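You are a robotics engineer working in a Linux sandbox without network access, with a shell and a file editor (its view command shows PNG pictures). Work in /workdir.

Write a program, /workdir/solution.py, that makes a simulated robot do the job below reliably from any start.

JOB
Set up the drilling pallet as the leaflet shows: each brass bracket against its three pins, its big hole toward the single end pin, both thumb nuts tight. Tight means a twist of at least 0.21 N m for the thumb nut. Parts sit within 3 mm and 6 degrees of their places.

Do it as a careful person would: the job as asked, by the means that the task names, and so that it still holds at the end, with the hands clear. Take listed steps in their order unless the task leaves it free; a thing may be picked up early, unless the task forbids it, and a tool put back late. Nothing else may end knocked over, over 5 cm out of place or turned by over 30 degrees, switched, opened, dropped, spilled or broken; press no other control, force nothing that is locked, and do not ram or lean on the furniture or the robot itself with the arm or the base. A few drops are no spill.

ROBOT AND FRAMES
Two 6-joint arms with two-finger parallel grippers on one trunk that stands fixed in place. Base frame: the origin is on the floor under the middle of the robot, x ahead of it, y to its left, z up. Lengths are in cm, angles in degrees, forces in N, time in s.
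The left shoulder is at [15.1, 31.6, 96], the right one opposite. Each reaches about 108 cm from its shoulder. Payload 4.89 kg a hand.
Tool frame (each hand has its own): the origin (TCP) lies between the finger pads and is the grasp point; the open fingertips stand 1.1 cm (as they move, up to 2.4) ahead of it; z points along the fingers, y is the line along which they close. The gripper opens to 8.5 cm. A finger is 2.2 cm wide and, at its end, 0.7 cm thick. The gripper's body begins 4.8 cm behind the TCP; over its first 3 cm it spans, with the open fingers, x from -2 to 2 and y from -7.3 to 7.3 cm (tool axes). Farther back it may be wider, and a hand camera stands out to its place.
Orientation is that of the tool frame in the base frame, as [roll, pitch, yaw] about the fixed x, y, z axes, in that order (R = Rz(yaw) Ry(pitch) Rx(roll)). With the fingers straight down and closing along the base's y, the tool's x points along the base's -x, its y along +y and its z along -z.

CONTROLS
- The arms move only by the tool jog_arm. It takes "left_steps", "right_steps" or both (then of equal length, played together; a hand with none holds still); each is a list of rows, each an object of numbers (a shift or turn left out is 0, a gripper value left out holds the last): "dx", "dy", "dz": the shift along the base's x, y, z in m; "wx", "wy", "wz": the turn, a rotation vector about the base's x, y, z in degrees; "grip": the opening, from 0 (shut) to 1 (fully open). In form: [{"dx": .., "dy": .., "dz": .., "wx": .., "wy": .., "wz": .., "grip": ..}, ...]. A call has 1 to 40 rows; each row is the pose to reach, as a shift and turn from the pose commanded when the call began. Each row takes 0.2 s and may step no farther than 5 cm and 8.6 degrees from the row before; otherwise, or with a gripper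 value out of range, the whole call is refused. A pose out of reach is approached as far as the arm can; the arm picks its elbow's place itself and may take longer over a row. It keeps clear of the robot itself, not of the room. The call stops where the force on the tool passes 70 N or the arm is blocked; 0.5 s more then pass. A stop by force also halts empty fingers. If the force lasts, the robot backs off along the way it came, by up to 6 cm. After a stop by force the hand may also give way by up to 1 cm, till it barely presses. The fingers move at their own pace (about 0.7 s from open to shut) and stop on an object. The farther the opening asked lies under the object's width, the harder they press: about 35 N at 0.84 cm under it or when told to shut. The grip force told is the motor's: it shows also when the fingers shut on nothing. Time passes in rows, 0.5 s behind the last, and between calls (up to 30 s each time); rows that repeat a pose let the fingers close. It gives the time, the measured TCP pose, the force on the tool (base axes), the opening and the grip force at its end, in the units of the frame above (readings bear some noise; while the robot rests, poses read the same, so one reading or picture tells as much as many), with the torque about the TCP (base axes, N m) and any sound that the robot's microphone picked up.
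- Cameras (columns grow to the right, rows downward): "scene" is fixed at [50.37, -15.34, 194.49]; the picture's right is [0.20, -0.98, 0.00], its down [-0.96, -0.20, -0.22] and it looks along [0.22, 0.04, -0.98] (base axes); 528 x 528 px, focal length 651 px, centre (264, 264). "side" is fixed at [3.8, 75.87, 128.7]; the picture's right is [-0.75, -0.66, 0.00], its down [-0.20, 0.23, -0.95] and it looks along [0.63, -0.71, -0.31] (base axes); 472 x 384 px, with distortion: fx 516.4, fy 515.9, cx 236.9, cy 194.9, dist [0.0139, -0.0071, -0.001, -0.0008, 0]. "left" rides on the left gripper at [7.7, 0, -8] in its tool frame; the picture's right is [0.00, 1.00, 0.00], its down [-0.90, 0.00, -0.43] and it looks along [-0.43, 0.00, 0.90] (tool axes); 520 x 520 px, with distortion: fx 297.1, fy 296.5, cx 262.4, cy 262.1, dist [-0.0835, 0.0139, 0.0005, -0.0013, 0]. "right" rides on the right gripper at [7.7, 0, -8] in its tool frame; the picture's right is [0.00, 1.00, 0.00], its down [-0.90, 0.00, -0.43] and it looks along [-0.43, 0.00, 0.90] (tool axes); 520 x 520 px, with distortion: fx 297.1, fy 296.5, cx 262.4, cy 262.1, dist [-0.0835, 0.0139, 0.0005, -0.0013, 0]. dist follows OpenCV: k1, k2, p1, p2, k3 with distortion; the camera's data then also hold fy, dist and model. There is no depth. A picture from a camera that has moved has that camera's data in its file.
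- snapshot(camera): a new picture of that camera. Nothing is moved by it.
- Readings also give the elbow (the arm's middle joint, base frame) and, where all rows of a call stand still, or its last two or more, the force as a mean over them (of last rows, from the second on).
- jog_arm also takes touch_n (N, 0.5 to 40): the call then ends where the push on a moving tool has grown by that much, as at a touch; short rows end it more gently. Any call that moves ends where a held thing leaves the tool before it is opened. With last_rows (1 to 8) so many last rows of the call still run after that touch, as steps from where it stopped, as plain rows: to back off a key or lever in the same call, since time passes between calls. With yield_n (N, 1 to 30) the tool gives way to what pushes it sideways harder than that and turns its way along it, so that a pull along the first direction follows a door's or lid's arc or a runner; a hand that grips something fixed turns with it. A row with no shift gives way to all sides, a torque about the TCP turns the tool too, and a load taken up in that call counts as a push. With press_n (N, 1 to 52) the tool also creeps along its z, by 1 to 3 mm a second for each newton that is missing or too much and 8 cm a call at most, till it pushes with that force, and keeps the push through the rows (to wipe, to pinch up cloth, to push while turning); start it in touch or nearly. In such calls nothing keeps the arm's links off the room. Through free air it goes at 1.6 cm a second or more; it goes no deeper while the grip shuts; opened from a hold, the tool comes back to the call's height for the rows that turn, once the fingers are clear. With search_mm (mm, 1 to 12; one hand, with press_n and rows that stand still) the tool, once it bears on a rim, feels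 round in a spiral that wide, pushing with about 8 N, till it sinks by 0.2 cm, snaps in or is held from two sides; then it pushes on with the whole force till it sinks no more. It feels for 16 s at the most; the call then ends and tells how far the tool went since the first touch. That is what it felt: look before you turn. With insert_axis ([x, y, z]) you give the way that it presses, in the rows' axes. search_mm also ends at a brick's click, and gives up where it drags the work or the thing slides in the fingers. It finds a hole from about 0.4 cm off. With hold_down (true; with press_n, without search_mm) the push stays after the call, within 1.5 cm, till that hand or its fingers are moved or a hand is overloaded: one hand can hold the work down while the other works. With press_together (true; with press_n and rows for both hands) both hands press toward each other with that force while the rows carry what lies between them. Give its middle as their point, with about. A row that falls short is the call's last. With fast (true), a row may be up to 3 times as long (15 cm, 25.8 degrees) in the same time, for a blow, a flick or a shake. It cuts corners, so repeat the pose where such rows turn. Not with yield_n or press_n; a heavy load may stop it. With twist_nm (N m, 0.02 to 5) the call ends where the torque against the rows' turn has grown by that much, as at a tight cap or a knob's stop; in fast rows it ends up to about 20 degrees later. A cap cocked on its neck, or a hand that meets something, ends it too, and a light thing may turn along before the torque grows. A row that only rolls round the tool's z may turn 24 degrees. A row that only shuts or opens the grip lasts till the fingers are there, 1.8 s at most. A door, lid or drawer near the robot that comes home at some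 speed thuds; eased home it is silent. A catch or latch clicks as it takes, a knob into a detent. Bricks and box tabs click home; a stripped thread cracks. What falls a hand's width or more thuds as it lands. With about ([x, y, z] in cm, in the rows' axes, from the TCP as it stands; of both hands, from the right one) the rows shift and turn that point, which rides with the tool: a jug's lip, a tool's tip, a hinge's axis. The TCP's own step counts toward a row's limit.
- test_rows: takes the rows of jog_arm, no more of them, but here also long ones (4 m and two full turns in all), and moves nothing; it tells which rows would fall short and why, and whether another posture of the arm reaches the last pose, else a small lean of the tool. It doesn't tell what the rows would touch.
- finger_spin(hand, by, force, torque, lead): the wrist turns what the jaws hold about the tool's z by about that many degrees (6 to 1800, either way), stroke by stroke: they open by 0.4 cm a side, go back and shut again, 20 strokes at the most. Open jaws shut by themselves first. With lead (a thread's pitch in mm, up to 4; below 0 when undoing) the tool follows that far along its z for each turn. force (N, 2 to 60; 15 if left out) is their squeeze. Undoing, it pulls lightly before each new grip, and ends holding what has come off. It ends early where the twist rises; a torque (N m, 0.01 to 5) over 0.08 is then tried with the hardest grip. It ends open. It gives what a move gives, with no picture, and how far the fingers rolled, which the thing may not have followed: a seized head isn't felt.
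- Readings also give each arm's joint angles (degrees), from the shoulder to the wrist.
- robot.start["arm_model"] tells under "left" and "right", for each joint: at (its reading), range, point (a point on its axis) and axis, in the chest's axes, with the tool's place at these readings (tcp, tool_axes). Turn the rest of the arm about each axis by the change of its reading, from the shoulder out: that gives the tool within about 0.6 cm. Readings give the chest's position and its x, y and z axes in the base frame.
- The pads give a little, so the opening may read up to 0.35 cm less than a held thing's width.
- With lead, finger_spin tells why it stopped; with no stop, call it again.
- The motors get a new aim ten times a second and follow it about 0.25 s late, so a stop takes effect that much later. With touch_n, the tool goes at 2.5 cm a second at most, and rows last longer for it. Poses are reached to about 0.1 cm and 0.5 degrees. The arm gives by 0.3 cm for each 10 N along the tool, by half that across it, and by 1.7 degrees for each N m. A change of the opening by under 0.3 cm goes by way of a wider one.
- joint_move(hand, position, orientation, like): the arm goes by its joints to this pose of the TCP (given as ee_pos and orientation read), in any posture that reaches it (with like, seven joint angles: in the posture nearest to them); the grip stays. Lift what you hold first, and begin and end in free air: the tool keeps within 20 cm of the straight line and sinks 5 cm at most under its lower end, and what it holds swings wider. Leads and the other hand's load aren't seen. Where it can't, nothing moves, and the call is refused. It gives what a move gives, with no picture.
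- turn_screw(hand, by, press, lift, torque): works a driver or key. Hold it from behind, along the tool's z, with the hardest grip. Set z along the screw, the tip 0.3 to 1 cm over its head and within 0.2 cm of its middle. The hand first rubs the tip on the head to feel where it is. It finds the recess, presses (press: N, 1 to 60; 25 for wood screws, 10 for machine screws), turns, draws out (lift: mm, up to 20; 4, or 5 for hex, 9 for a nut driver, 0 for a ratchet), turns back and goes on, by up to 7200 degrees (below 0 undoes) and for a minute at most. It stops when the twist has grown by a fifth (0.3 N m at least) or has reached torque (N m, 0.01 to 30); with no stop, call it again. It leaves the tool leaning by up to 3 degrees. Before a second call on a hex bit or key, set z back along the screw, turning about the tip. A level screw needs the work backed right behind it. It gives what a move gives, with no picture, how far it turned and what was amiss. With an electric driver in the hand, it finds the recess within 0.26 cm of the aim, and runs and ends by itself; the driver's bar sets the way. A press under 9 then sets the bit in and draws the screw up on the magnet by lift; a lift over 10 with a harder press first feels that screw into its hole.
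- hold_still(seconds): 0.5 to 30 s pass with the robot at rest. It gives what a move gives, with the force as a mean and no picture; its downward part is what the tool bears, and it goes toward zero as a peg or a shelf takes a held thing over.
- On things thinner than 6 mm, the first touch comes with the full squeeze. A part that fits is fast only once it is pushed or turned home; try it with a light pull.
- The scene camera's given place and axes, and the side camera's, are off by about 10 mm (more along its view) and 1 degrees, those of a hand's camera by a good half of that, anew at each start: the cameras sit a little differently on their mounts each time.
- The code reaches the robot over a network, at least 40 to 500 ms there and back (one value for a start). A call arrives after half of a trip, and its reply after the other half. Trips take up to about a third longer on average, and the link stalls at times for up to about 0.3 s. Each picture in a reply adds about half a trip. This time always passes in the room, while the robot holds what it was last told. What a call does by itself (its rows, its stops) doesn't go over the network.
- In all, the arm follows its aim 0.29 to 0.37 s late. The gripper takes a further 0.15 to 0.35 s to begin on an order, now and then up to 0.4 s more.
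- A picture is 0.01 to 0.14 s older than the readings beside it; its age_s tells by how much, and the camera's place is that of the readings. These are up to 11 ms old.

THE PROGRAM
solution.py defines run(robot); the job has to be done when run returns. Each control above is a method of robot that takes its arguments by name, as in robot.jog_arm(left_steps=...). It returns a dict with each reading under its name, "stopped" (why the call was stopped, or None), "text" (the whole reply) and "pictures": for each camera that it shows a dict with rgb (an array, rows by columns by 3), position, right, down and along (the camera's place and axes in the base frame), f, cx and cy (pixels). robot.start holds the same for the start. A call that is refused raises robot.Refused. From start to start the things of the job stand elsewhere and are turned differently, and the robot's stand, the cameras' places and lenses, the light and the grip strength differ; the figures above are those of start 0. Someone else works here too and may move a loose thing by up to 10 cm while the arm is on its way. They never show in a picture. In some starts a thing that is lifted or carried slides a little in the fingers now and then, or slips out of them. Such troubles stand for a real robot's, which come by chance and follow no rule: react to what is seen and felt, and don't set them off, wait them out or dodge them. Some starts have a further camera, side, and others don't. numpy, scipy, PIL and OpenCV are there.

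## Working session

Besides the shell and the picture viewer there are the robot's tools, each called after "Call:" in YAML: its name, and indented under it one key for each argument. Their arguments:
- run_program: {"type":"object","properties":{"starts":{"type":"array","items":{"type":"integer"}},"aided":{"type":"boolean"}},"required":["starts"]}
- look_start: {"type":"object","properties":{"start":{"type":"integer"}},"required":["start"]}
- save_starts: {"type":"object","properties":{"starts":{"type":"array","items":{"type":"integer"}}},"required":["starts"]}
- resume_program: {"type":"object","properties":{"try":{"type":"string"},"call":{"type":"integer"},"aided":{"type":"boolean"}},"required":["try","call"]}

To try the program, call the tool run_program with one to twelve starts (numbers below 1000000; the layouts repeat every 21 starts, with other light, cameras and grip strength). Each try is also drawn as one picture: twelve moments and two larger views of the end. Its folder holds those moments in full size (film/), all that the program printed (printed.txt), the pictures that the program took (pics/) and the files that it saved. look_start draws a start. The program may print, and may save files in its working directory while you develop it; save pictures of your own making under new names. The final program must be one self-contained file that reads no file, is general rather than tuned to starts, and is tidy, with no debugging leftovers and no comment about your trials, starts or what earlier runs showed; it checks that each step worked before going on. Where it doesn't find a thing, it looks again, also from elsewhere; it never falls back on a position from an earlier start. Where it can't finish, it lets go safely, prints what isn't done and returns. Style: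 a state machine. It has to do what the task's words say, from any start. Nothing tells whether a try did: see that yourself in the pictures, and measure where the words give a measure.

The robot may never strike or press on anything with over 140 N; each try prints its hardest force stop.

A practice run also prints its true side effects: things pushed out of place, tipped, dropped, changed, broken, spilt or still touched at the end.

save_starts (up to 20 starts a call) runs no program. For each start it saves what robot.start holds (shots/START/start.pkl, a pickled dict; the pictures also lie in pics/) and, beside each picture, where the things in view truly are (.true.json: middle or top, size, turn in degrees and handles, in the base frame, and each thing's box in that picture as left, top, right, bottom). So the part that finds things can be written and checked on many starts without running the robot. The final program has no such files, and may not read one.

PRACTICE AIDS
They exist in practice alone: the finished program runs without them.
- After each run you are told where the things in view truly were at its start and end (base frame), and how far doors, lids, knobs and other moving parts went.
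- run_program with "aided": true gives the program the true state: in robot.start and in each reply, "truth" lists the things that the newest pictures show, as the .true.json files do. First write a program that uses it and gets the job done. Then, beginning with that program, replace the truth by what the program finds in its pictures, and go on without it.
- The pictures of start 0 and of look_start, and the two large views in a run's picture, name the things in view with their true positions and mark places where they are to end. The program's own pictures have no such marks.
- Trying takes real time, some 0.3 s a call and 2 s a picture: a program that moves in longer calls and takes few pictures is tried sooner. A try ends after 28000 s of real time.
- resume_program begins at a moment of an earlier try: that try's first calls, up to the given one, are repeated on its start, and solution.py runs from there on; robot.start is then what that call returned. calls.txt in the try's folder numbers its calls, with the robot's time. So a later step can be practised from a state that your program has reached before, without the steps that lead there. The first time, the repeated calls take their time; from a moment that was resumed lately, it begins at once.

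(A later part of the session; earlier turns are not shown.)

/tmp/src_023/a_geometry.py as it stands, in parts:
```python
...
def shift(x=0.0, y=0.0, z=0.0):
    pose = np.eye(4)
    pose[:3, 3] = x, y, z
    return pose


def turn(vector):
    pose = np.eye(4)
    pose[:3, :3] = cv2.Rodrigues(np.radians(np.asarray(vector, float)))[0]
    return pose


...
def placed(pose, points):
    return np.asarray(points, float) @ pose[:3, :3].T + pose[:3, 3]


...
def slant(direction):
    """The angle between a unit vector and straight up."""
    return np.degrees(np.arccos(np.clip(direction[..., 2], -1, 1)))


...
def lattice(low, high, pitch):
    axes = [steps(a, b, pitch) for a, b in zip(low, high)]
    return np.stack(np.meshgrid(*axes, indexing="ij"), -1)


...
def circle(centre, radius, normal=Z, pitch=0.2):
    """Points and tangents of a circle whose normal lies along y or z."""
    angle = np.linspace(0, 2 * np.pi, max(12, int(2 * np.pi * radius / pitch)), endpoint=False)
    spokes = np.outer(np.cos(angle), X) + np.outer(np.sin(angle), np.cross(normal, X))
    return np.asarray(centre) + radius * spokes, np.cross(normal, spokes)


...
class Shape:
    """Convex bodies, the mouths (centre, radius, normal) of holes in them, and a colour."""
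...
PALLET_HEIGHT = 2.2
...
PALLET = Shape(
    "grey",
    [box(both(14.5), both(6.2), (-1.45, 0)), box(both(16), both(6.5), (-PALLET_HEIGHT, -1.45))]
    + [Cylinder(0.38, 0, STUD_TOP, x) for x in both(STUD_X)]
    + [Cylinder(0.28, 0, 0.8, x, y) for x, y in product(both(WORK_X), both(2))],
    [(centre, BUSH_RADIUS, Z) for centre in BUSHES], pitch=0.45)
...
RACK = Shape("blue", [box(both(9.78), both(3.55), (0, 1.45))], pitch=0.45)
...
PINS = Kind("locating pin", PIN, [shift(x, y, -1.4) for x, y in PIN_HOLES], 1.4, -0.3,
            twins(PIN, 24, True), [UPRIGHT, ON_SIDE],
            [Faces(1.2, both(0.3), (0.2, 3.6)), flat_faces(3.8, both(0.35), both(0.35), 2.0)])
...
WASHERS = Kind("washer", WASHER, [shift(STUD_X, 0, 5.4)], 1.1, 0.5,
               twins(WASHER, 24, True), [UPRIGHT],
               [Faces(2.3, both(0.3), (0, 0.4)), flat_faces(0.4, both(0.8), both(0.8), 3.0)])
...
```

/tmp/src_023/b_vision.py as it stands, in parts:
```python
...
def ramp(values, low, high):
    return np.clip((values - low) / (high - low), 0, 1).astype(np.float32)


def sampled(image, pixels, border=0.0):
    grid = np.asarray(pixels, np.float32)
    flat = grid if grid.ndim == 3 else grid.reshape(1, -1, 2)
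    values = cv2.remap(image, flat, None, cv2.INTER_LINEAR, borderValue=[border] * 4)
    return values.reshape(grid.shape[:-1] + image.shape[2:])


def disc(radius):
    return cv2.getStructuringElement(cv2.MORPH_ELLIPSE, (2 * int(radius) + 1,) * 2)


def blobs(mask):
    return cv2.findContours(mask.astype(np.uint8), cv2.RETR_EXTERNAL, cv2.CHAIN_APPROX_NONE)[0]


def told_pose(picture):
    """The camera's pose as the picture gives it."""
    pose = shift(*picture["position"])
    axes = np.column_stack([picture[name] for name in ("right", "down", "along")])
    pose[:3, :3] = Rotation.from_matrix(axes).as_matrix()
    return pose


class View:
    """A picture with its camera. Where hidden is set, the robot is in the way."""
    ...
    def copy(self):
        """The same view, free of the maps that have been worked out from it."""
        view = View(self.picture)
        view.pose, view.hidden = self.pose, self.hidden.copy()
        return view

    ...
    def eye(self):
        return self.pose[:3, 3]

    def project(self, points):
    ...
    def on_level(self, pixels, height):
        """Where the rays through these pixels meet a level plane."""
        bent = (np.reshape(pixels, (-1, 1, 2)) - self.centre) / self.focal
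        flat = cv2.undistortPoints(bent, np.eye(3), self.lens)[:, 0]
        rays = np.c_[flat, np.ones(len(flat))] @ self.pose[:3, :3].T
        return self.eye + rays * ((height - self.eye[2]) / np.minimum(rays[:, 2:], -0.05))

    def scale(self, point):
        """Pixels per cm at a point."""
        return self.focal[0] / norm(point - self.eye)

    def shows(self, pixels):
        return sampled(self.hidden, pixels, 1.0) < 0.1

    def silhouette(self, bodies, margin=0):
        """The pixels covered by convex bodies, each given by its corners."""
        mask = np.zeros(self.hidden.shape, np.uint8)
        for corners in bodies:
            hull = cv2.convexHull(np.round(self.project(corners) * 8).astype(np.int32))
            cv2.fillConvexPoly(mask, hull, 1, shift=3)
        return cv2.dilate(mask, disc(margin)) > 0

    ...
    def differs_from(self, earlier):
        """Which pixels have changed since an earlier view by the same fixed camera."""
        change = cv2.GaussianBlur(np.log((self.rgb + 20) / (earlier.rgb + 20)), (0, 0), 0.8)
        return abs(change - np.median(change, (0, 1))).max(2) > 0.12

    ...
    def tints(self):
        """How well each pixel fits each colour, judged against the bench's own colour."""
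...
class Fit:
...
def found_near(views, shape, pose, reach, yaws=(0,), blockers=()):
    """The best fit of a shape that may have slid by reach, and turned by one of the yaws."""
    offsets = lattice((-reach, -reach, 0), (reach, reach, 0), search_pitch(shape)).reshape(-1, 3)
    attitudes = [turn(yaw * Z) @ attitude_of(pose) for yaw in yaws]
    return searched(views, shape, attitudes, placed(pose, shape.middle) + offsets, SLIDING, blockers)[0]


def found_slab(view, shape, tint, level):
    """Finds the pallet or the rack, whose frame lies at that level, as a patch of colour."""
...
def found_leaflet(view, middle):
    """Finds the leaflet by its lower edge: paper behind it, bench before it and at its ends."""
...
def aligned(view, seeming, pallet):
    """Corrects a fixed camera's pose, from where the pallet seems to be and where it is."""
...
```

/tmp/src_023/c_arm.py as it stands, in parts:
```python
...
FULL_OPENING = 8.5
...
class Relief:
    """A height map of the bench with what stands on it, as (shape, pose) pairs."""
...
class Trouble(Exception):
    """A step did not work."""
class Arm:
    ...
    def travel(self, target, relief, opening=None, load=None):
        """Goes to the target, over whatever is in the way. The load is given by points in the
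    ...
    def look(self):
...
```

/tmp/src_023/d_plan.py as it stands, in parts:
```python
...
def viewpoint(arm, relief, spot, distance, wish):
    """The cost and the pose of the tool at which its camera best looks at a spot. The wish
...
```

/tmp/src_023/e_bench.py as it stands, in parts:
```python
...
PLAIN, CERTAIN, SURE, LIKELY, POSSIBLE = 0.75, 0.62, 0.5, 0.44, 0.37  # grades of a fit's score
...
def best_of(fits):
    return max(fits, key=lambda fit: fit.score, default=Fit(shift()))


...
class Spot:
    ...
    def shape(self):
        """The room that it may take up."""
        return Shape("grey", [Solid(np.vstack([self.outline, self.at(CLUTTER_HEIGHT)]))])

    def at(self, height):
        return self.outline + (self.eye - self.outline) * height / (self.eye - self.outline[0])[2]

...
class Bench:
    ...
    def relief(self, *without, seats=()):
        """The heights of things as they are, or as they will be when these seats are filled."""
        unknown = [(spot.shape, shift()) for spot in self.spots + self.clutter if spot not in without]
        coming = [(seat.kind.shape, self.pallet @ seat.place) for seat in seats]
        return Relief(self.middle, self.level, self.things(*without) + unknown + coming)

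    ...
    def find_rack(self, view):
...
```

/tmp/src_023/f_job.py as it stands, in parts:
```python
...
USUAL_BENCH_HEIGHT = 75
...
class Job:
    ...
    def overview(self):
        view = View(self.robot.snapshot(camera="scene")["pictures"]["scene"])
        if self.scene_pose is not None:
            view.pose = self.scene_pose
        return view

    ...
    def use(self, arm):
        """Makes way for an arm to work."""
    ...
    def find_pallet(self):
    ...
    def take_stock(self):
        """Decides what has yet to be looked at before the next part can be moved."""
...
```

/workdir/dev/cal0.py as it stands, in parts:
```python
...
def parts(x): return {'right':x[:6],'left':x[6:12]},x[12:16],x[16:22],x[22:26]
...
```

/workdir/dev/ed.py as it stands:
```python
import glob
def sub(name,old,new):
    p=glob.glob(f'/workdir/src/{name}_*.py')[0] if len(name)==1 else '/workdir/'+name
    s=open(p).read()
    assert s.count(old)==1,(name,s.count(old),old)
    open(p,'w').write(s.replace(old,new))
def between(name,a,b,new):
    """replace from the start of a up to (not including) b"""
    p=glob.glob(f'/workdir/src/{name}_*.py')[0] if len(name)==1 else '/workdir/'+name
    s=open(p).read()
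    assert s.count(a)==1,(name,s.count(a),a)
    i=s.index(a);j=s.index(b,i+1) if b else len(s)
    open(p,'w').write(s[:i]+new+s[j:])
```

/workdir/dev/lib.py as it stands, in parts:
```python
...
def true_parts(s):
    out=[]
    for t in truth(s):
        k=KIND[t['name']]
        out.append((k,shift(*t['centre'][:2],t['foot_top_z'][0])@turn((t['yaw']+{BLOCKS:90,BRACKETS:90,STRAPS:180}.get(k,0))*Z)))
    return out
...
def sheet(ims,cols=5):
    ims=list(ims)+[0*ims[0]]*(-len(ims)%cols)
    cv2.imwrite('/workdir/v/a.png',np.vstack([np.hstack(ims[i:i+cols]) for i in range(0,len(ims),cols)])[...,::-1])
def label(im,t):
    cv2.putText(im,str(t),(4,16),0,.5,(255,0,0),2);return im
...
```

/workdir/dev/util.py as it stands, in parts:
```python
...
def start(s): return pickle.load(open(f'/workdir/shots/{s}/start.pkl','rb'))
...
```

Call:
save_starts:
  starts: [1079,1080,1081,1082,1083,1084,1085,1086,1087,1088,1089,1090,1091,1092,1093,1094,1095,1096,1097,1098]

```text
shots/1079: start.pkl, pics/000_scene.true.json, pics/000_right.true.json, pics/000_left.true.json, pics/000_side.true.json
shots/1080: start.pkl, pics/000_scene.true.json, pics/000_right.true.json, pics/000_left.true.json, pics/000_side.true.json
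shots/1081: start.pkl, pics/000_scene.true.json, pics/000_right.true.json, pics/000_left.true.json, pics/000_side.true.json
shots/1082: start.pkl, pics/000_scene.true.json, pics/000_right.true.json, pics/000_left.true.json, pics/000_side.true.json
shots/1083: start.pkl, pics/000_scene.true.json, pics/000_right.true.json, pics/000_left.true.json, pics/000_side.true.json
shots/1084: start.pkl, pics/000_scene.true.json, pics/000_right.true.json, pics/000_left.true.json, pics/000_side.true.json
shots/1085: start.pkl, pics/000_scene.true.json, pics/000_right.true.json, pics/000_left.true.json, pics/000_side.true.json
shots/1086: start.pkl, pics/000_scene.true.json, pics/000_right.true.json, pics/000_left.true.json, pics/000_side.true.json
shots/1087: start.pkl, pics/000_scene.true.json, pics/000_right.true.json, pics/000_left.true.json, pics/000_side.true.json
shots/1088: start.pkl, pics/000_scene.true.json, pics/000_right.true.json, pics/000_left.true.json, pics/000_side.true.json
shots/1089: start.pkl, pics/000_scene.true.json, pics/000_right.true.json, pics/000_left.true.json, pics/000_side.true.json
shots/1090: start.pkl, pics/000_scene.true.json, pics/000_right.true.json, pics/000_left.true.json, pics/000_side.true.json
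shots/1091: start.pkl, pics/000_scene.true.json, pics/000_right.true.json, pics/000_left.true.json, pics/000_side.true.json
shots/1092: start.pkl, pics/000_scene.true.json, pics/000_right.true.json, pics/000_left.true.json, pics/000_side.true.json
shots/1093: start.pkl, pics/000_scene.true.json, pics/000_right.true.json, pics/000_left.true.json, pics/000_side.true.json
shots/1094: start.pkl, pics/000_scene.true.json, pics/000_right.true.json, pics/000_left.true.json, pics/000_side.true.json
shots/1095: start.pkl, pics/000_scene.true.json, pics/000_right.true.json, pics/000_left.true.json, pics/000_side.true.json
shots/1096: start.pkl, pics/000_scene.true.json, pics/000_right.true.json, pics/000_left.true.json, pics/000_side.true.json
shots/1097: start.pkl, pics/000_scene.true.json, pics/000_right.true.json, pics/000_left.true.json, pics/000_side.true.json
shots/1098: start.pkl, pics/000_scene.true.json, pics/000_right.true.json, pics/000_left.true.json, pics/000_side.true.json
```

Call:
save_starts:
  starts: [1099,1100,1101,1102,1103,1104,1105,1106,1107,1108,1109,1110,1111,1112,1113,1114,1115,1116,1117,1118]

```text
shots/1099: start.pkl, pics/000_scene.true.json, pics/000_right.true.json, pics/000_left.true.json, pics/000_side.true.json
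shots/1100: start.pkl, pics/000_scene.true.json, pics/000_right.true.json, pics/000_left.true.json, pics/000_side.true.json
shots/1101: start.pkl, pics/000_scene.true.json, pics/000_right.true.json, pics/000_left.true.json, pics/000_side.true.json
shots/1102: start.pkl, pics/000_scene.true.json, pics/000_right.true.json, pics/000_left.true.json, pics/000_side.true.json
shots/1103: start.pkl, pics/000_scene.true.json, pics/000_right.true.json, pics/000_left.true.json, pics/000_side.true.json
shots/1104: start.pkl, pics/000_scene.true.json, pics/000_right.true.json, pics/000_left.true.json, pics/000_side.true.json
shots/1105: start.pkl, pics/000_scene.true.json, pics/000_right.true.json, pics/000_left.true.json, pics/000_side.true.json
shots/1106: start.pkl, pics/000_scene.true.json, pics/000_right.true.json, pics/000_left.true.json, pics/000_side.true.json
shots/1107: start.pkl, pics/000_scene.true.json, pics/000_right.true.json, pics/000_left.true.json, pics/000_side.true.json
shots/1108: start.pkl, pics/000_scene.true.json, pics/000_right.true.json, pics/000_left.true.json, pics/000_side.true.json
shots/1109: start.pkl, pics/000_scene.true.json, pics/000_right.true.json, pics/000_left.true.json, pics/000_side.true.json
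shots/1110: start.pkl, pics/000_scene.true.json, pics/000_right.true.json, pics/000_left.true.json, pics/000_side.true.json
shots/1111: start.pkl, pics/000_scene.true.json, pics/000_right.true.json, pics/000_left.true.json, pics/000_side.true.json
shots/1112: start.pkl, pics/000_scene.true.json, pics/000_right.true.json, pics/000_left.true.json, pics/000_side.true.json
shots/1113: start.pkl, pics/000_scene.true.json, pics/000_right.true.json, pics/000_left.true.json, pics/000_side.true.json
shots/1114: start.pkl, pics/000_scene.true.json, pics/000_right.true.json, pics/000_left.true.json, pics/000_side.true.json
shots/1115: start.pkl, pics/000_scene.true.json, pics/000_right.true.json, pics/000_left.true.json, pics/000_side.true.json
shots/1116: start.pkl, pics/000_scene.true.json, pics/000_right.true.json, pics/000_left.true.json, pics/000_side.true.json
shots/1117: start.pkl, pics/000_scene.true.json, pics/000_right.true.json, pics/000_left.true.json, pics/000_side.true.json
shots/1118: start.pkl, pics/000_scene.true.json, pics/000_right.true.json, pics/000_left.true.json, pics/000_side.true.json
```

```bash
cd /workdir/dev; cat > t_pal.py <<'E'
from lib import *
S=sorted(int(d) for d in os.listdir('/workdir/shots') if d.isdigit())
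R=[]
for s in S:
    v=View(start(s)['pictures']['scene'])
    w,g,b=found_slab(v,PALLET,'white',77.2),found_slab(v,PALLET,'grey',77.2),found_slab(v,RACK,'blue',75)
    R.append((s,w.score,g.score,b.score,v.scale(np.array([87,-14,74.]))))
R=np.array(R)
print(len(R),np.percentile(R[:,1:],[0,2,5,10,50,100],axis=0))
bad=R[(R[:,1]<.45)|(R[:,3]<.45)];print(bad)
print('grey bad',R[R[:,2]<.45][:,0])
ims=[label(cv2.resize(start(int(s))['pictures']['scene']['rgb'],(400,400)),int(s)) for s in bad[:12,0]]
sheet(ims,4)
E
time python3 t_pal.py
```

```text
160 [[0.    0.    0.    3.79 ]
 [0.459 0.408 0.599 4.093]
 [0.513 0.478 0.635 4.306]
 [0.58  0.564 0.672 4.474]
 [0.764 0.754 0.839 4.958]
 [0.957 0.957 0.969 6.178]]
[[  70.       0.       0.       0.       5.405]
 [1038.       0.439    0.44     0.57     5.193]
 [1061.       0.403    0.401    0.603    5.299]
 [1111.       0.806    0.806    0.       4.963]]
grey bad [  70. 1023. 1038. 1058. 1061.]
real	4m11.432s
user	5m10.790s
sys	0m5.239s
```

View /workdir/v/a.png

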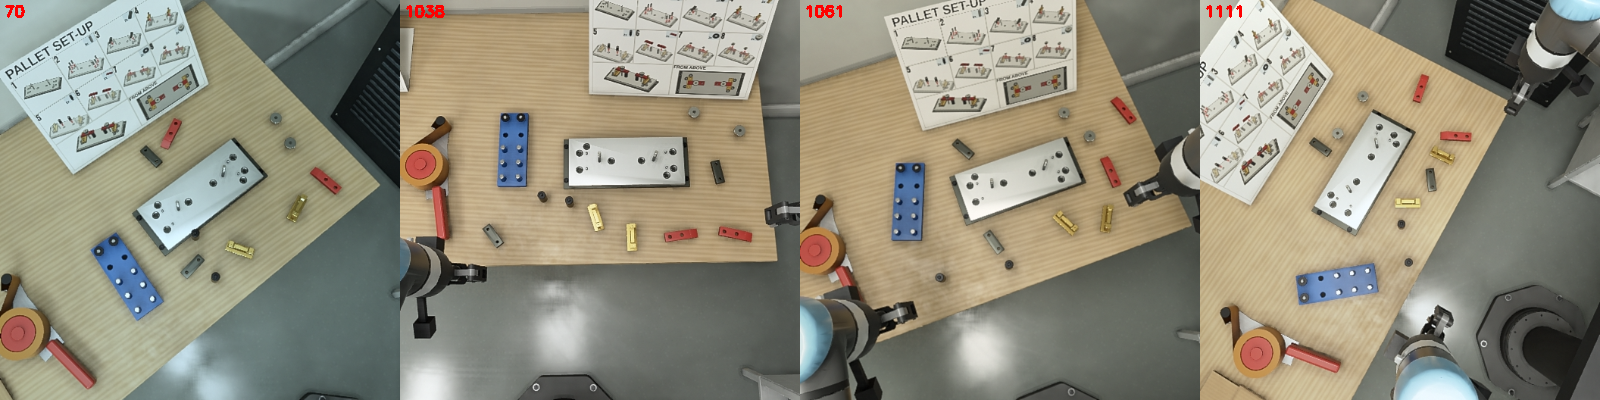

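```bash
cd /workdir/dev; cat > t_col.py <<'E'
from lib import *
S=sorted(int(d) for d in os.listdir('/workdir/shots') if d.isdigit())
P=lattice((64,-42,74),(104,25,74),1.0).reshape(-1,3)
R=[]
for s in S:
  st=start(s)
  for c,cam in enumerate(('scene','left','right')):
    v=View(st['pictures'][cam])
    px=v.project(P);px=px[v.shows(px)]
    if len(px)<300: continue
    L=np.log(cv2.GaussianBlur(v.rgb,(0,0),.7)+12)
    r,g,b=sampled(L,px).T
    red,green,blue=L.transpose(2,0,1);warm,yellow=red-green,green-blue
    woody = (warm > 0.03) & (warm < 0.35) & (yellow > 0.17) & (yellow < 0.55) & (green > 4.3)
    if woody.mean()<.02: woody[:]=True
    R.append((s,c,np.median(r-g),np.median(g-b),np.median(g),*[np.median(x[woody]) for x in(warm,yellow,green)]))
R=np.array(R)
for c in range(3): print(c,(R[:,1]==c).sum(),'\n',np.percentile(R[R[:,1]==c,2:5],[0,2,10,50,90,98,100],axis=0).T)
print(R[(abs(R[:,2:4]-R[:,5:7]).max(1)>.04)&(R[:,1]==0)])
print(R[(R[:,0]==1111)])
ims=[]
for s in (70,1111):
    v=View(start(s)['pictures']['scene'])
    ims+=[cv2.resize((255*np.dstack([v.tints[k] for k in('grey','bench','blue')])).astype(np.uint8),(500,500))]
sheet(ims,2)
E
python3 t_col.py
```

```text
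0 160 
 [[0.    0.046 0.075 0.113 0.154 0.183 0.204]
 [0.123 0.155 0.176 0.215 0.26  0.286 0.316]
 [4.757 4.982 5.03  5.139 5.265 5.353 5.379]]
1 160 
 [[0.015 0.048 0.084 0.122 0.159 0.176 0.196]
 [0.046 0.148 0.195 0.238 0.271 0.301 0.314]
 [3.963 4.712 4.928 5.08  5.23  5.329 5.411]]
2 160 
 [[0.044 0.065 0.083 0.117 0.154 0.192 0.237]
 [0.122 0.155 0.188 0.225 0.275 0.289 0.308]
 [4.803 4.887 4.959 5.078 5.208 5.293 5.366]]
[[  70.       0.       0.       0.18     5.123   -0.099    0.034    5.083]
 [1017.       0.       0.019    0.137    5.109    0.039    0.19     5.061]
 [1081.       0.       0.003    0.135    5.215    0.034    0.202    5.116]
 [1094.       0.       0.045    0.123    5.133    0.082    0.176    5.064]]
[[1111.       0.       0.087    0.215    5.25     0.099    0.231    5.237]
 [1111.       1.       0.129    0.239    5.085    0.137    0.246    5.123]
 [1111.       2.       0.117    0.236    5.283    0.13     0.25     5.282]]
```

View /workdir/v/a.png

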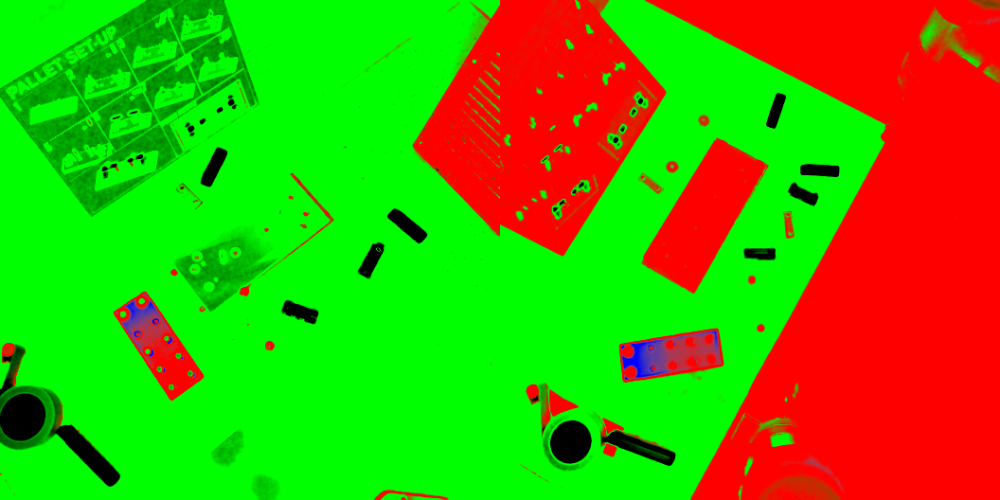

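```bash
cd /workdir; sed -n 392,462p src/b_vision.py; grep -n '"white"\|"blue"' src/*.py; cd dev; cat > t_col2.py <<'E'
from lib import *
import random
def chans(rgb):
    red,green,blue=np.log(cv2.GaussianBlur(rgb.astype(np.float32),(0,0),.7)+12)[::2,::2].transpose(2,0,1);return red-green,green-blue,green
def old(warm,yellow,green):
    woody = (warm > 0.03) & (warm < 0.35) & (yellow > 0.17) & (yellow < 0.55) & (green > 4.3)
    sh=woody.mean()
    if sh<.02: woody[:]=True
    return [np.median(x[woody]) for x in(warm,yellow,green)]+[sh]
def new(warm,yellow,green):
    mild=(abs(warm-0.6*yellow)<0.2)&(warm+yellow<0.8)&(green>np.percentile(green,75)-0.8)
    tone=np.percentile((warm+yellow)[mild],90)
    for _ in range(3):
        woody=mild&(abs(warm+yellow-tone)<0.1);tone=np.median((warm+yellow)[woody])
    return [np.median(x[woody]) for x in(warm,yellow,green)]+[woody.mean()]
random.seed(1)
F=glob.glob('/workdir/shots/*/pics/000_[slr][cei][efg]*.png')+random.sample(glob.glob('/workdir/runs/02[124]*/pics/*t.png'),1200)
R=[]
for f in F:
    c=chans(cv2.imread(f)[...,::-1]);R.append(old(*c)+new(*c))
R=np.array(R);d=R[:,4:7]-R[:,:3]
print(len(F),np.percentile(np.c_[d,R[:,3],R[:,7]],[0,.5,5,50,95,99.5,100],axis=0).T)
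o=np.argsort(-(abs(d)*(1,1,.3)).max(1))[:10]
for i in o: print(F[i][9:],R[i])
sheet([label(cv2.resize(cv2.imread(F[i])[...,::-1].copy(),(260,260)),k) for k,i in enumerate(o)],5)
E
python3 t_col2.py
```

```text
def resting_height(shape, attitude):
    """The height of a shape's middle over what it lies on."""
    return -placed(attitude, shape.corners - shape.middle)[:, 2].min()


def bush_pixels(view, pallet, reach):
    """The centres of the pallet's dark bushes in a picture, by the bushes' numbers."""
    pitch, rim = 0.1, 13
    half = np.array([15 + reach, 7 + reach, 0])
    ground = lattice(-half, half, pitch)[:, :, 0]
    pixels = view.project(placed(pallet, ground))
    spot = norm(lattice((-rim, -rim), (rim, rim), 1), axis=-1) * pitch > BUSH_RADIUS
    likeness = cv2.matchTemplate(sampled(view.grey, pixels), spot.astype(np.float32), cv2.TM_CCOEFF_NORMED)
    likeness = np.pad(likeness, rim).clip(0) * cv2.erode(view.shows(pixels).astype(np.uint8), disc(9))
    cells = np.round((BUSHES + half)[:, :2] / pitch).astype(int)
    wide, far = cv2.dilate(likeness, disc(4)), int(reach / pitch)
    votes = sum(wide[i - far:i + far + 1, j - far:j + far + 1] ** 2 for i, j in cells)
    cells += np.array(np.unravel_index(cv2.blur(votes, (3, 3)).argmax(), votes.shape)) - far
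    spokes, radii = circle((0, 0, 0), 1, pitch=0.13)[0], np.arange(0.75, 1.2, 0.01)
    found = {}
    for number, (i, j) in enumerate(cells):
        around = np.s_[i - 6:i + 7, j - 6:j + 7]
        if likeness[around].max() < 0.55:
            continue
        centre = ground[around].reshape(-1, 3)[likeness[around].argmax()]
        for _ in range(3):
            rays = view.project(placed(pallet, centre + spokes[:, None] * radii[:, None]))
            rise = ndimage.gaussian_filter1d(sampled(view.grey, rays), 4, order=1, mode="nearest")
            ring = least_squares(lambda c, edge: spokes[:, :2] @ c[:2] + c[2] - edge, [0, 0, BUSH_RADIUS],
                                 loss="cauchy", f_scale=0.02, args=[radii[rise.argmax(1)]])
            centre = centre + (*ring.x[:2], 0)
        if np.mean(abs(ring.fun) < 0.05) > 0.7 and abs(ring.x[2] - BUSH_RADIUS) < 0.09:
            found[number] = view.project(placed(pallet, centre))
    return found


def nudge(change):
    return shift(*change[:3]) @ turn(change[3:6])


def adjusted(shots, mount, pallet):
    """Corrects a hand camera's mount and the pallet's pose together. Each shot is a view, the
    tool's pose and the bushes found. Also gives the error that remains, in pixels."""
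    def changed(change):
        return mount @ nudge(change), shift(*change[6:9]) @ pallet @ turn(change[9] * Z)

    def errors(change):
        camera, plate = changed(change)
        gaps = []
        for view, tool, bushes in shots:
            view.pose = tool @ camera
            gaps += list(view.project(placed(plate, BUSHES[list(bushes)])) - list(bushes.values()))
        return np.r_[0.3 * change[:6], np.ravel(gaps)]

    result = least_squares(errors, least_squares(errors, np.zeros(10)).x, loss="cauchy", f_scale=0.5)
    return *changed(result.x), np.mean(abs(errors(result.x)[6:]))


def aligned(view, seeming, pallet):
    """Corrects a fixed camera's pose, from where the pallet seems to be and where it is."""
    seeming = refined([view], PALLET, seeming, freedom((X, Y, 2 * Z), (X, Y, Z))).pose
    told, pixels = view.pose, view.project(placed(seeming, PALLET.corners))

    def errors(change):
        view.pose = told @ nudge(change)
        return np.r_[0.5 * change, (view.project(placed(pallet, PALLET.corners)) - pixels).ravel()]

    return told @ nudge(least_squares(errors, np.zeros(6)).x)


src/a_geometry.py:210:RACK = Shape("blue", [box(both(9.78), both(3.55), (0, 1.45))], pitch=0.45)
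src/a_geometry.py:232:LEAFLET = Shape("white", [Solid([(x, y, z) for y in both(21) for x, z in ((0, 0), (15, 26), (18, 0))])])
src/b_vision.py:151:        tints = {"red": ramp(warm, 0.2, 0.4), "blue": ramp(-(warm + yellow), 0.65, 0.9)}
src/b_vision.py:152:        plain = (1 - tints["red"]) * (1 - tints["blue"])
src/b_vision.py:159:        tints["white"] = pale * plain * ramp(light, -0.45, -0.25)
src/e_bench.py:180:        fit = found_slab(view, RACK, "blue", self.level)
src/f_job.py:175:        fit = found_slab(view, PALLET, "white", USUAL_BENCH_HEIGHT + PALLET_HEIGHT)
1680 [[-0.026 -0.01  -0.003  0.     0.003  0.012  0.105]
 [-0.042 -0.017 -0.008 -0.     0.007  0.022  0.161]
 [-0.204 -0.082 -0.019  0.002  0.023  0.065  0.114]
 [ 0.018  0.148  0.22   0.424  0.586  0.644  0.693]
 [ 0.097  0.17   0.22   0.403  0.556  0.622  0.68 ]]
shots/70/pics/000_scene.png [-0.099  0.034  5.084  0.018  0.007  0.195  5.138  0.404]
runs/024_start64/pics/057_right.png [0.193 0.321 5.015 0.566 0.208 0.346 4.812 0.35 ]
runs/022_start21/pics/470_right.png [0.137 0.261 5.154 0.372 0.161 0.309 5.024 0.202]
runs/022_start59/pics/464_right.png [0.156 0.282 5.085 0.576 0.177 0.308 4.943 0.378]
shots/1081/pics/000_scene.png [0.034 0.202 5.117 0.038 0.015 0.16  5.188 0.452]
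runs/022_start25/pics/247_right.png [0.116 0.25  4.967 0.555 0.132 0.292 4.846 0.345]
runs/021_start34/pics/242_right.png [0.129 0.209 5.028 0.205 0.112 0.169 5.142 0.348]
runs/022_start21/pics/531_right.png [0.15  0.276 5.038 0.352 0.162 0.316 4.99  0.226]
shots/1094/pics/000_scene.png [0.082 0.176 5.065 0.044 0.056 0.138 5.129 0.366]
runs/024_start64/pics/270_right.png [0.192 0.321 5.063 0.674 0.202 0.338 4.939 0.505]
```

View /workdir/v/a.png

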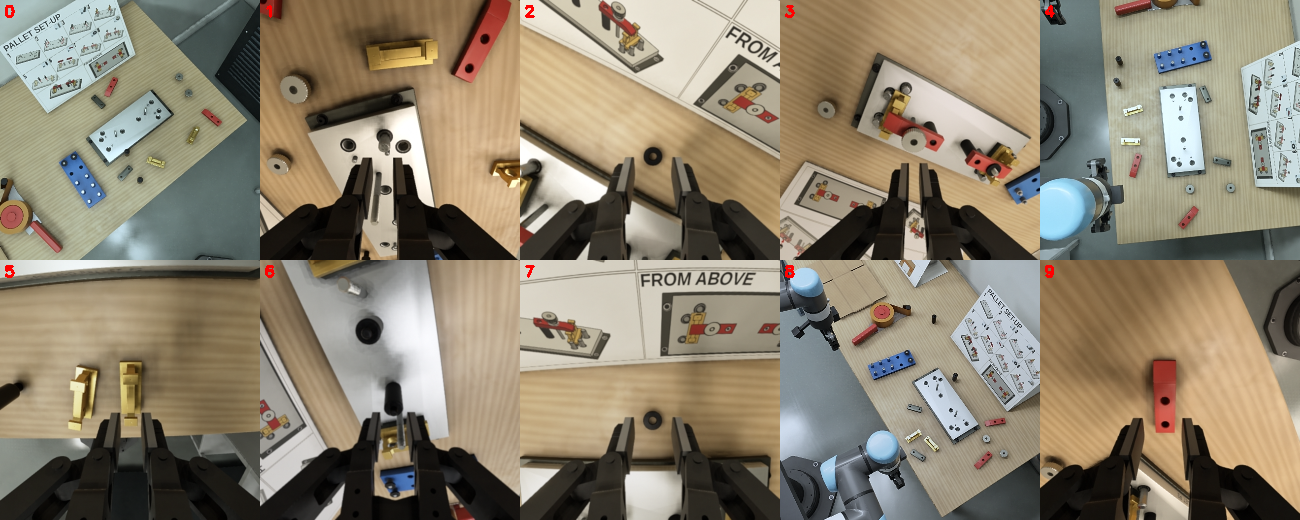

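```bash
cd /workdir/dev; python3 - <<'E'
from ed import sub,between
sub('b','''        """How well each pixel fits each colour, judged against the bench's own colour."""''',
'''        """How well each pixel fits each colour. They are judged against the bench, which under
        any colour cast is the warmest of the picture's large, mildly coloured parts."""''')
sub('b','''        woody = (warm > 0.03) & (warm < 0.35) & (yellow > 0.17) & (yellow < 0.55) & (green > 4.3)
        if woody.mean() < 0.02:
            woody[:] = True
''','''        tone = warm + yellow
        mild = (abs(warm - 0.6 * yellow) < 0.22) & (tone < 0.8) & (green > np.percentile(green, 75) - 0.8)
        woody = mild & (tone >= np.percentile(tone[mild], 80))
        for _ in range(4):
            woody = mild & (abs(tone - np.median(tone[woody])) < 0.15)
''')
sub('b','''        tints = {"red": ramp(warm, 0.2, 0.4), "blue": ramp(-(warm + yellow), 0.65, 0.9)}
        plain = (1 - tints["red"]) * (1 - tints["blue"])
''','''        tints = {"red": ramp(warm, 0.2, 0.4), "blue": ramp(-(warm + yellow), 0.65, 0.9),
                 "bluish": ramp(-(warm + yellow), 0.5, 0.66)}
        plain = (1 - tints["red"]) * (1 - tints["blue"])
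''')
sub('a','RACK = Shape("blue",','RACK = Shape("bluish",')
between('b','def found_slab','def found_leaflet','''def found_slab(view, shape, pure_tint, level):
    """Finds the pallet or the rack, whose frame lies at that level, as a patch of its own tint
    or of a purer one."""
    slab = shape.solids[0].corners
    size, top = np.ptp(slab, axis=0)[:2], level + slab[:, 2].max()
    scale = view.focal[0] / (view.eye[2] - top)
    fits = []
    for tint in (pure_tint, shape.tint):
        mask = (view.tints[tint] > 0.5) & (view.hidden == 0)
        mask = ndimage.binary_fill_holes(ndimage.binary_closing(mask, disc(0.7 * scale))).astype(np.uint8)
        for blob in blobs(cv2.morphologyEx(mask, cv2.MORPH_OPEN, disc(size[1] * scale / 6))):
            centre, sides, yaw = cv2.minAreaRect(view.on_level(blob, top)[:, :2].astype(np.float32))
            if np.all(abs(np.sort(sides)[::-1] / size - 1) < 0.35):
                pose = shift(*centre, level) @ turn((yaw + 90 * (sides[0] < sides[1])) * Z)
                fits.append(found_near([view], shape, pose, 2.5, range(-8, 9, 2)))
    return best_of(fits)


''')
sub('e','''def best_of(fits):
    return max(fits, key=lambda fit: fit.score, default=Fit(shift()))


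''','')
sub('b','''def freedom(shifts''','''def best_of(fits):
    return max(fits, key=lambda fit: fit.score, default=Fit(shift()))


def freedom(shifts''')
sub('e','''PLAIN, CERTAIN, SURE, LIKELY, POSSIBLE = 0.75, 0.62, 0.5, 0.44, 0.37 ''','''PLAIN, CERTAIN, SURE, LIKELY, POSSIBLE, FAINT = 0.75, 0.62, 0.5, 0.44, 0.37, 0.3 ''')
sub('e','''    def find_rack(self, view):
        fit = found_slab(view, RACK, "blue", self.level)
        if fit.score < 0.3:
            raise Trouble("the rack is not to be seen")
        ways = [fit.pose, fit.pose @ turn(180 * Z)]
''','''    def note_rack(self, view, pose):
        """Records where an overview shows the rack. The dark washers tell which way round it is."""
        ways = [pose, pose @ turn(180 * Z)]
''')
sub('e','''        """Brings the loose things up to date from a picture of the whole bench."""
        self.first_view, self.last_view = self.first_view or view, view
        self.changed = view.differs_from(self.first_view)
        self.leaflet = found_leaflet(view, self.middle)
        self.find_rack(view)
''','''        """Brings the loose things up to date from a view of the whole bench. Tells whether the
        view would do for that."""
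        rack = found_slab(view, RACK, "blue", self.level)
        if rack.score < FAINT:
            return False
        if self.first_view is None or not np.allclose(view.pose, self.first_view.pose):
            self.first_view = view
        self.last_view, self.changed = view, view.differs_from(self.first_view)
        self.leaflet = found_leaflet(view, self.middle)
        self.note_rack(view, rack.pose)
''')
sub('e','''(grid, SURE), (likeliest, POSSIBLE)]
''','''(grid, SURE), (likeliest, POSSIBLE)]
        return True
''')
sub('e','''        odd = (view.tints["bench"] < 0.5) & ndimage.binary_erosion(view.silhouette([self.outline]), disc(3))
''','''        shown = ndimage.binary_erosion(view.silhouette([self.outline]) & (view.hidden == 0), disc(3))
        odd = shown & (view.tints["bench"] < 0.5)
''')
between('f','    def overview(self):','    def use(self, arm):','''    def relief(self):
        return self.bench.relief() if self.bench else Relief(np.zeros(3), USUAL_BENCH_HEIGHT, [])

    def park(self, arm):
        if norm((arm.pose - arm.home)[:3, 3]) > 1:
            arm.travel(arm.home, self.relief())

    def overviews(self):
        """Gives views of the whole bench one by one: by the scene camera, unless that has proved
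        of no use, and then by each hand from high up."""
        for arm in self.arms:
            self.park(arm)
        scene = View(self.robot.snapshot(camera="scene")["pictures"]["scene"])
        middle = scene.on_level(scene.centre, USUAL_BENCH_HEIGHT)[0]
        if self.scene_pose is not None:
            scene.pose = self.scene_pose
            yield scene
        for arm in self.arms:
            cost, pose = viewpoint(arm, self.relief(), middle, 54, lambda poses, toward: slant(toward) / 10)
            if cost < np.inf:
                arm.travel(pose, self.relief(), FULL_OPENING)
                view = arm.look()
                self.park(arm)
                yield view

''')
between('f','    def find_pallet(self):','    def take_stock(self):','''    def find_pallet(self):
        """Finds the pallet, and sets the cameras right by it."""
        self.scene_pose = told_pose(self.robot.start["pictures"]["scene"])
        for arm in self.arms:
            arm.calibrated, arm.bias = False, np.zeros(3)
        for number, view in enumerate(self.overviews()):
            fit = found_slab(view, PALLET, "white", USUAL_BENCH_HEIGHT + PALLET_HEIGHT)
            bench = Bench(fit.pose)
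            if fit.score > FAINT and bench.survey(view):
                self.bench = bench
                for arm in self.arms:
                    self.use(arm)
                view.pose = aligned(view, fit.pose, bench.pallet)
                self.scene_pose, bench.clutter = None if number else view.pose, []
                return self.take_stock if bench.survey(view) else self.survey
        raise Trouble("the pallet and the rack are not to be seen")

    def survey(self):
        self.views = []
        if not any(self.bench.survey(view) for view in self.overviews()):
            raise Trouble("the rack is not to be seen")
        return self.take_stock

''')
sub('f','''        if self.scene_pose is None:
            return self.find_pallet''','''        if not all(each.calibrated for each in self.arms):
            return self.find_pallet''')
E
cat > t_pal.py <<'E'
from lib import *
cv2.setNumThreads(1)
S=sorted(int(d) for d in os.listdir('/workdir/shots') if d.isdigit())[int(sys.argv[1])::2]
for s in S:
    v=View(start(s)['pictures']['scene'])
    w=found_slab(v,PALLET,'white',77.2);r=found_slab(v,RACK,'blue',75)
    b=Bench(found_near([v],PALLET,shift(z=-1)@w.pose,1).pose);b.survey(v)
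    tp=[(k,placed(p,k.shape.middle)) for k,p in true_parts(s)]
    loose=[m for k,m in tp if k not in(PINS,WASHERS)]
    miss=sum(min(-cv2.pointPolygonTest(sp.at(1)[:,:2].astype(np.float32),m[:2].tolist(),True) for sp in b.spots)>4 for m in loose)
    wash=np.mean([m for k,m in tp if k is WASHERS],0)
    print(s,f'{w.score:.2f} {r.score:.2f}',len(b.spots),miss,f'{norm((placed(b.rack,(7.95,0,0))-wash)[:2]):.1f}',int(b.leaflet is not None),flush=True)
E
export OMP_NUM_THREADS=1; python3 t_pal.py 0 > /tmp/p0 2>&1 & python3 t_pal.py 1 > /tmp/p1 2>&1; wait; cat /tmp/p0 /tmp/p1 | wc -l; cat /tmp/p0 /tmp/p1 | awk '$2<.42||$3<.5||$4<9||$4>10||$5>0||$6>6||$7==0' | paste - - -
```

```text
160
4 0.54 0.78 10 1 1.2 1	8 0.71 0.91 12 0 0.6 1	10 0.91 0.97 12 0 1.5 1
14 0.69 0.67 11 0 3.0 1	16 0.92 0.96 12 0 0.9 1	18 0.60 0.70 11 0 1.1 1
20 0.93 0.90 14 0 1.7 1	22 0.75 0.84 11 0 0.5 1	24 0.90 0.84 12 0 2.5 1
26 0.89 0.95 11 0 1.6 1	28 0.86 0.89 11 0 1.2 1	30 0.69 0.66 12 0 1.8 1
32 0.90 0.89 8 2 2.2 1	34 0.87 0.84 9 1 3.8 1	1001 0.59 0.69 12 0 3.2 1
1003 0.68 0.78 11 0 2.7 1	1007 0.68 0.76 11 0 0.4 1	1011 0.84 0.93 8 1 1.9 1
1019 0.57 0.73 12 0 1.4 1	1021 0.92 0.87 11 0 1.7 1	1023 0.87 0.89 8 2 0.9 1
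1027 0.78 0.95 12 0 1.8 1	1031 0.92 0.93 9 1 3.1 1	1033 0.69 0.93 7 4 0.9 1
1035 0.56 0.68 11 0 1.2 1	1041 0.69 0.84 11 0 0.8 1	1043 0.92 0.91 11 0 0.5 1
1045 0.60 0.70 11 0 1.0 1	1047 0.92 0.90 11 0 2.4 1	1049 0.48 0.84 11 0 0.8 1
1051 0.58 0.74 11 0 1.4 1	1053 0.77 0.75 11 0 2.3 1	1055 0.82 0.82 11 0 2.0 1
1057 0.68 0.86 11 0 1.8 1	1059 0.72 0.93 11 0 0.6 1	1061 0.40 0.65 11 0 0.4 1
1063 0.80 0.87 12 0 0.8 1	1065 0.87 0.86 9 2 5.2 1	1067 0.91 0.92 11 0 2.0 1
1069 0.69 0.85 12 0 1.1 1	1073 0.77 0.90 12 0 1.7 1	1077 0.78 0.97 12 0 1.3 1
1079 0.90 0.89 11 0 2.2 1	1081 0.81 0.95 11 0 2.4 1	1083 0.89 0.96 9 1 1.2 1
1087 0.92 0.96 11 0 2.5 1	1089 0.92 0.93 11 0 0.9 1	1091 0.96 0.92 11 0 1.7 1
1097 0.64 0.96 11 0 3.4 1	1099 0.75 0.83 11 0 1.1 1	1101 0.63 0.72 12 0 2.0 1
1103 0.61 0.69 11 0 1.2 1	1105 0.64 0.75 12 0 2.2 1	1107 0.79 0.85 9 1 1.5 1
1113 0.60 0.69 14 0 0.9 1	1 0.69 0.82 9 1 2.0 1	5 0.89 0.83 11 0 1.7 1
9 0.94 0.95 8 2 1.2 1	13 0.63 0.71 15 0 3.7 1	17 0.68 0.86 11 0 0.3 1
21 0.89 0.86 11 0 3.6 1	23 0.72 0.82 14 0 2.8 1	25 0.64 0.72 12 0 1.0 1
29 0.56 0.69 9 1 1.3 1	33 0.56 0.74 11 0 1.0 1	35 0.65 0.71 12 0 2.9 1
37 0.73 0.79 7 2 0.6 1	39 0.46 0.71 12 0 2.6 1	1000 0.86 0.75 11 1 1.5 1
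1002 0.61 0.90 11 0 1.2 1	1004 0.89 0.90 11 0 2.9 1	1006 0.84 0.86 12 0 1.8 1
1010 0.93 0.90 11 0 0.9 1	1012 0.89 0.83 11 0 2.5 1	1016 0.73 0.73 11 1 1.6 1
1018 0.87 0.92 9 1 0.7 1	1024 0.74 0.90 11 0 0.7 1	1026 0.92 0.93 11 0 2.8 1
1028 0.47 0.82 13 0 1.6 1	1038 0.44 0.67 11 0 1.2 1	1040 0.81 0.92 7 3 2.3 1
1042 0.72 0.86 12 1 2.1 1	1044 0.86 0.83 8 3 1.9 1	1046 0.90 0.95 12 0 2.7 1
1052 0.63 0.71 11 0 1.6 1	1054 0.53 0.76 15 0 1.2 1	1058 0.93 0.92 8 3 0.3 1
1060 0.94 0.91 12 0 1.5 1	1062 0.84 0.88 12 0 3.7 1	1064 0.84 0.87 9 2 0.9 1
1068 0.75 0.83 11 0 1.2 1	1070 0.79 0.95 11 0 1.6 1	1080 0.64 0.77 11 0 1.6 1
1084 0.93 0.95 11 2 1.5 1	1088 0.51 0.75 11 0 2.1 1	1090 0.66 0.73 9 1 2.2 1
1092 0.71 0.74 10 1 4.3 1	1094 0.68 0.76 12 0 0.9 1	1096 0.84 0.92 11 0 2.5 1
1098 0.47 0.76 12 1 2.9 1	1100 0.68 0.80 12 0 1.4 1	1102 0.79 0.94 9 1 2.6 1
1104 0.88 0.90 9 1 2.1 1	1106 0.66 0.70 11 0 0.6 1	1108 0.84 0.85 13 0 1.9 1
1110 0.87 0.93 9 1 0.7 1	1112 0.85 0.93 11 0 2.4 1	1114 0.70 0.91 11 0 2.8 1
1116 0.62 0.70 11 0 2.3 1	1118 0.59 0.76 11 0 0.9 1	
```

```bash
cd /workdir/dev; cat > t_miss.py <<'E'
from lib import *
ims=[]
for s in map(int,sys.argv[1:]):
    v=View(start(s)['pictures']['scene'])
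    w=found_slab(v,PALLET,'white',77.2)
    b=Bench(found_near([v],PALLET,shift(z=-1)@w.pose,1).pose);b.survey(v)
    im=v.rgb.astype(np.uint8).copy()
    for sp,c in [(x,(0,255,0)) for x in b.spots]+[(x,(255,0,255)) for x in b.clutter]: cv2.polylines(im,[v.project(sp.outline).round().astype(np.int32)],True,c,1)
    loose=[placed(p,k.shape.middle) for k,p in true_parts(s) if k not in(PINS,WASHERS)]
    m=[m for m in loose if min(-cv2.pointPolygonTest(sp.at(1)[:,:2].astype(np.float32),m[:2].tolist(),True) for sp in b.spots)>4][0]
    c=v.project(m);cv2.circle(im,tuple(c.round().astype(int).tolist()),12,(255,0,0),1)
    ims.append(label(cv2.getRectSubPix(im,(150,150),tuple(c.tolist())),s))
sheet(ims,9)
E
python3 t_miss.py $(cat /tmp/p0 /tmp/p1 | awk '$5>0{print $1}')
```

```text
(no output)
```

View /workdir/v/a.png

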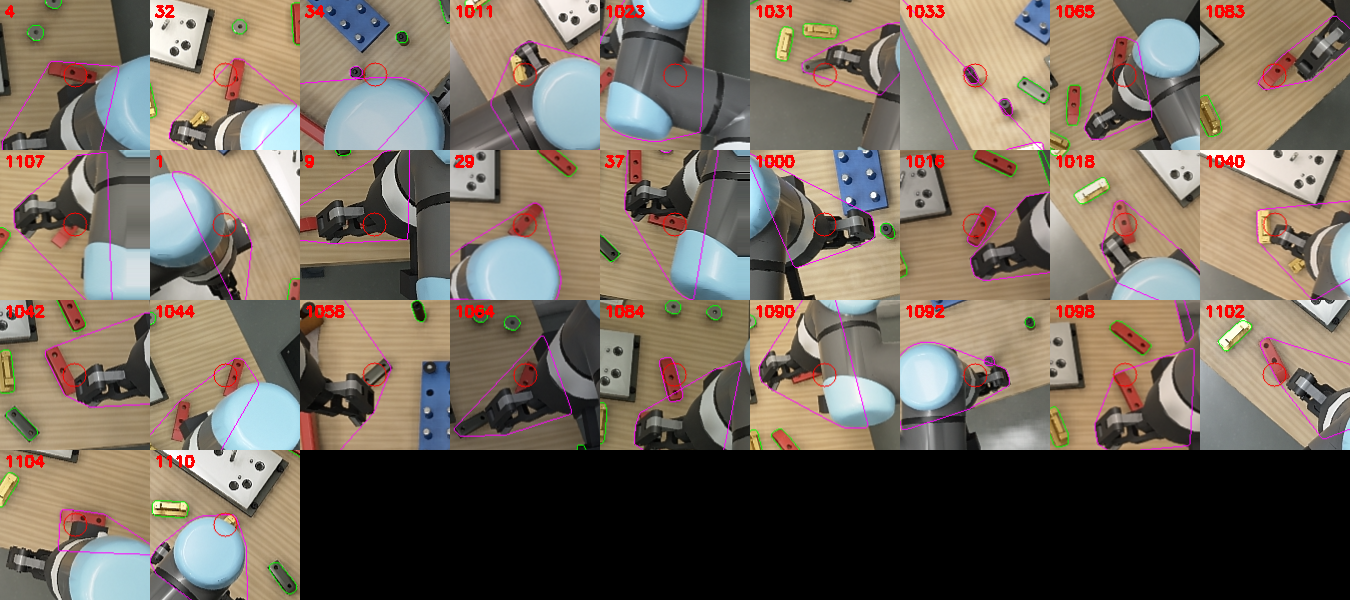

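```bash
cd /workdir/dev; cat > t_miss2.py <<'E'
from lib import *
ims=[]
for s in map(int,sys.argv[1:]):
    v=View(start(s)['pictures']['scene'])
    w=found_slab(v,PALLET,'white',77.2)
    b=Bench(found_near([v],PALLET,shift(z=-1)@w.pose,1).pose);b.survey(v)
    im=v.rgb.astype(np.uint8).copy()
    cv2.drawContours(im,cv2.findContours((v.tints['bench']<.5).astype(np.uint8),cv2.RETR_LIST,1)[0],-1,(0,0,255),1)
    for sp,c in [(x,(0,255,0)) for x in b.spots]+[(x,(255,0,255)) for x in b.clutter]: cv2.polylines(im,[v.project(sp.outline).round().astype(np.int32)],True,c,1)
    ims.append(label(cv2.resize(im,(480,480)),s))
sheet(ims,3)
E
python3 t_miss2.py 1033 13 1054 20 1113 1028
```

```text
(no output)
```

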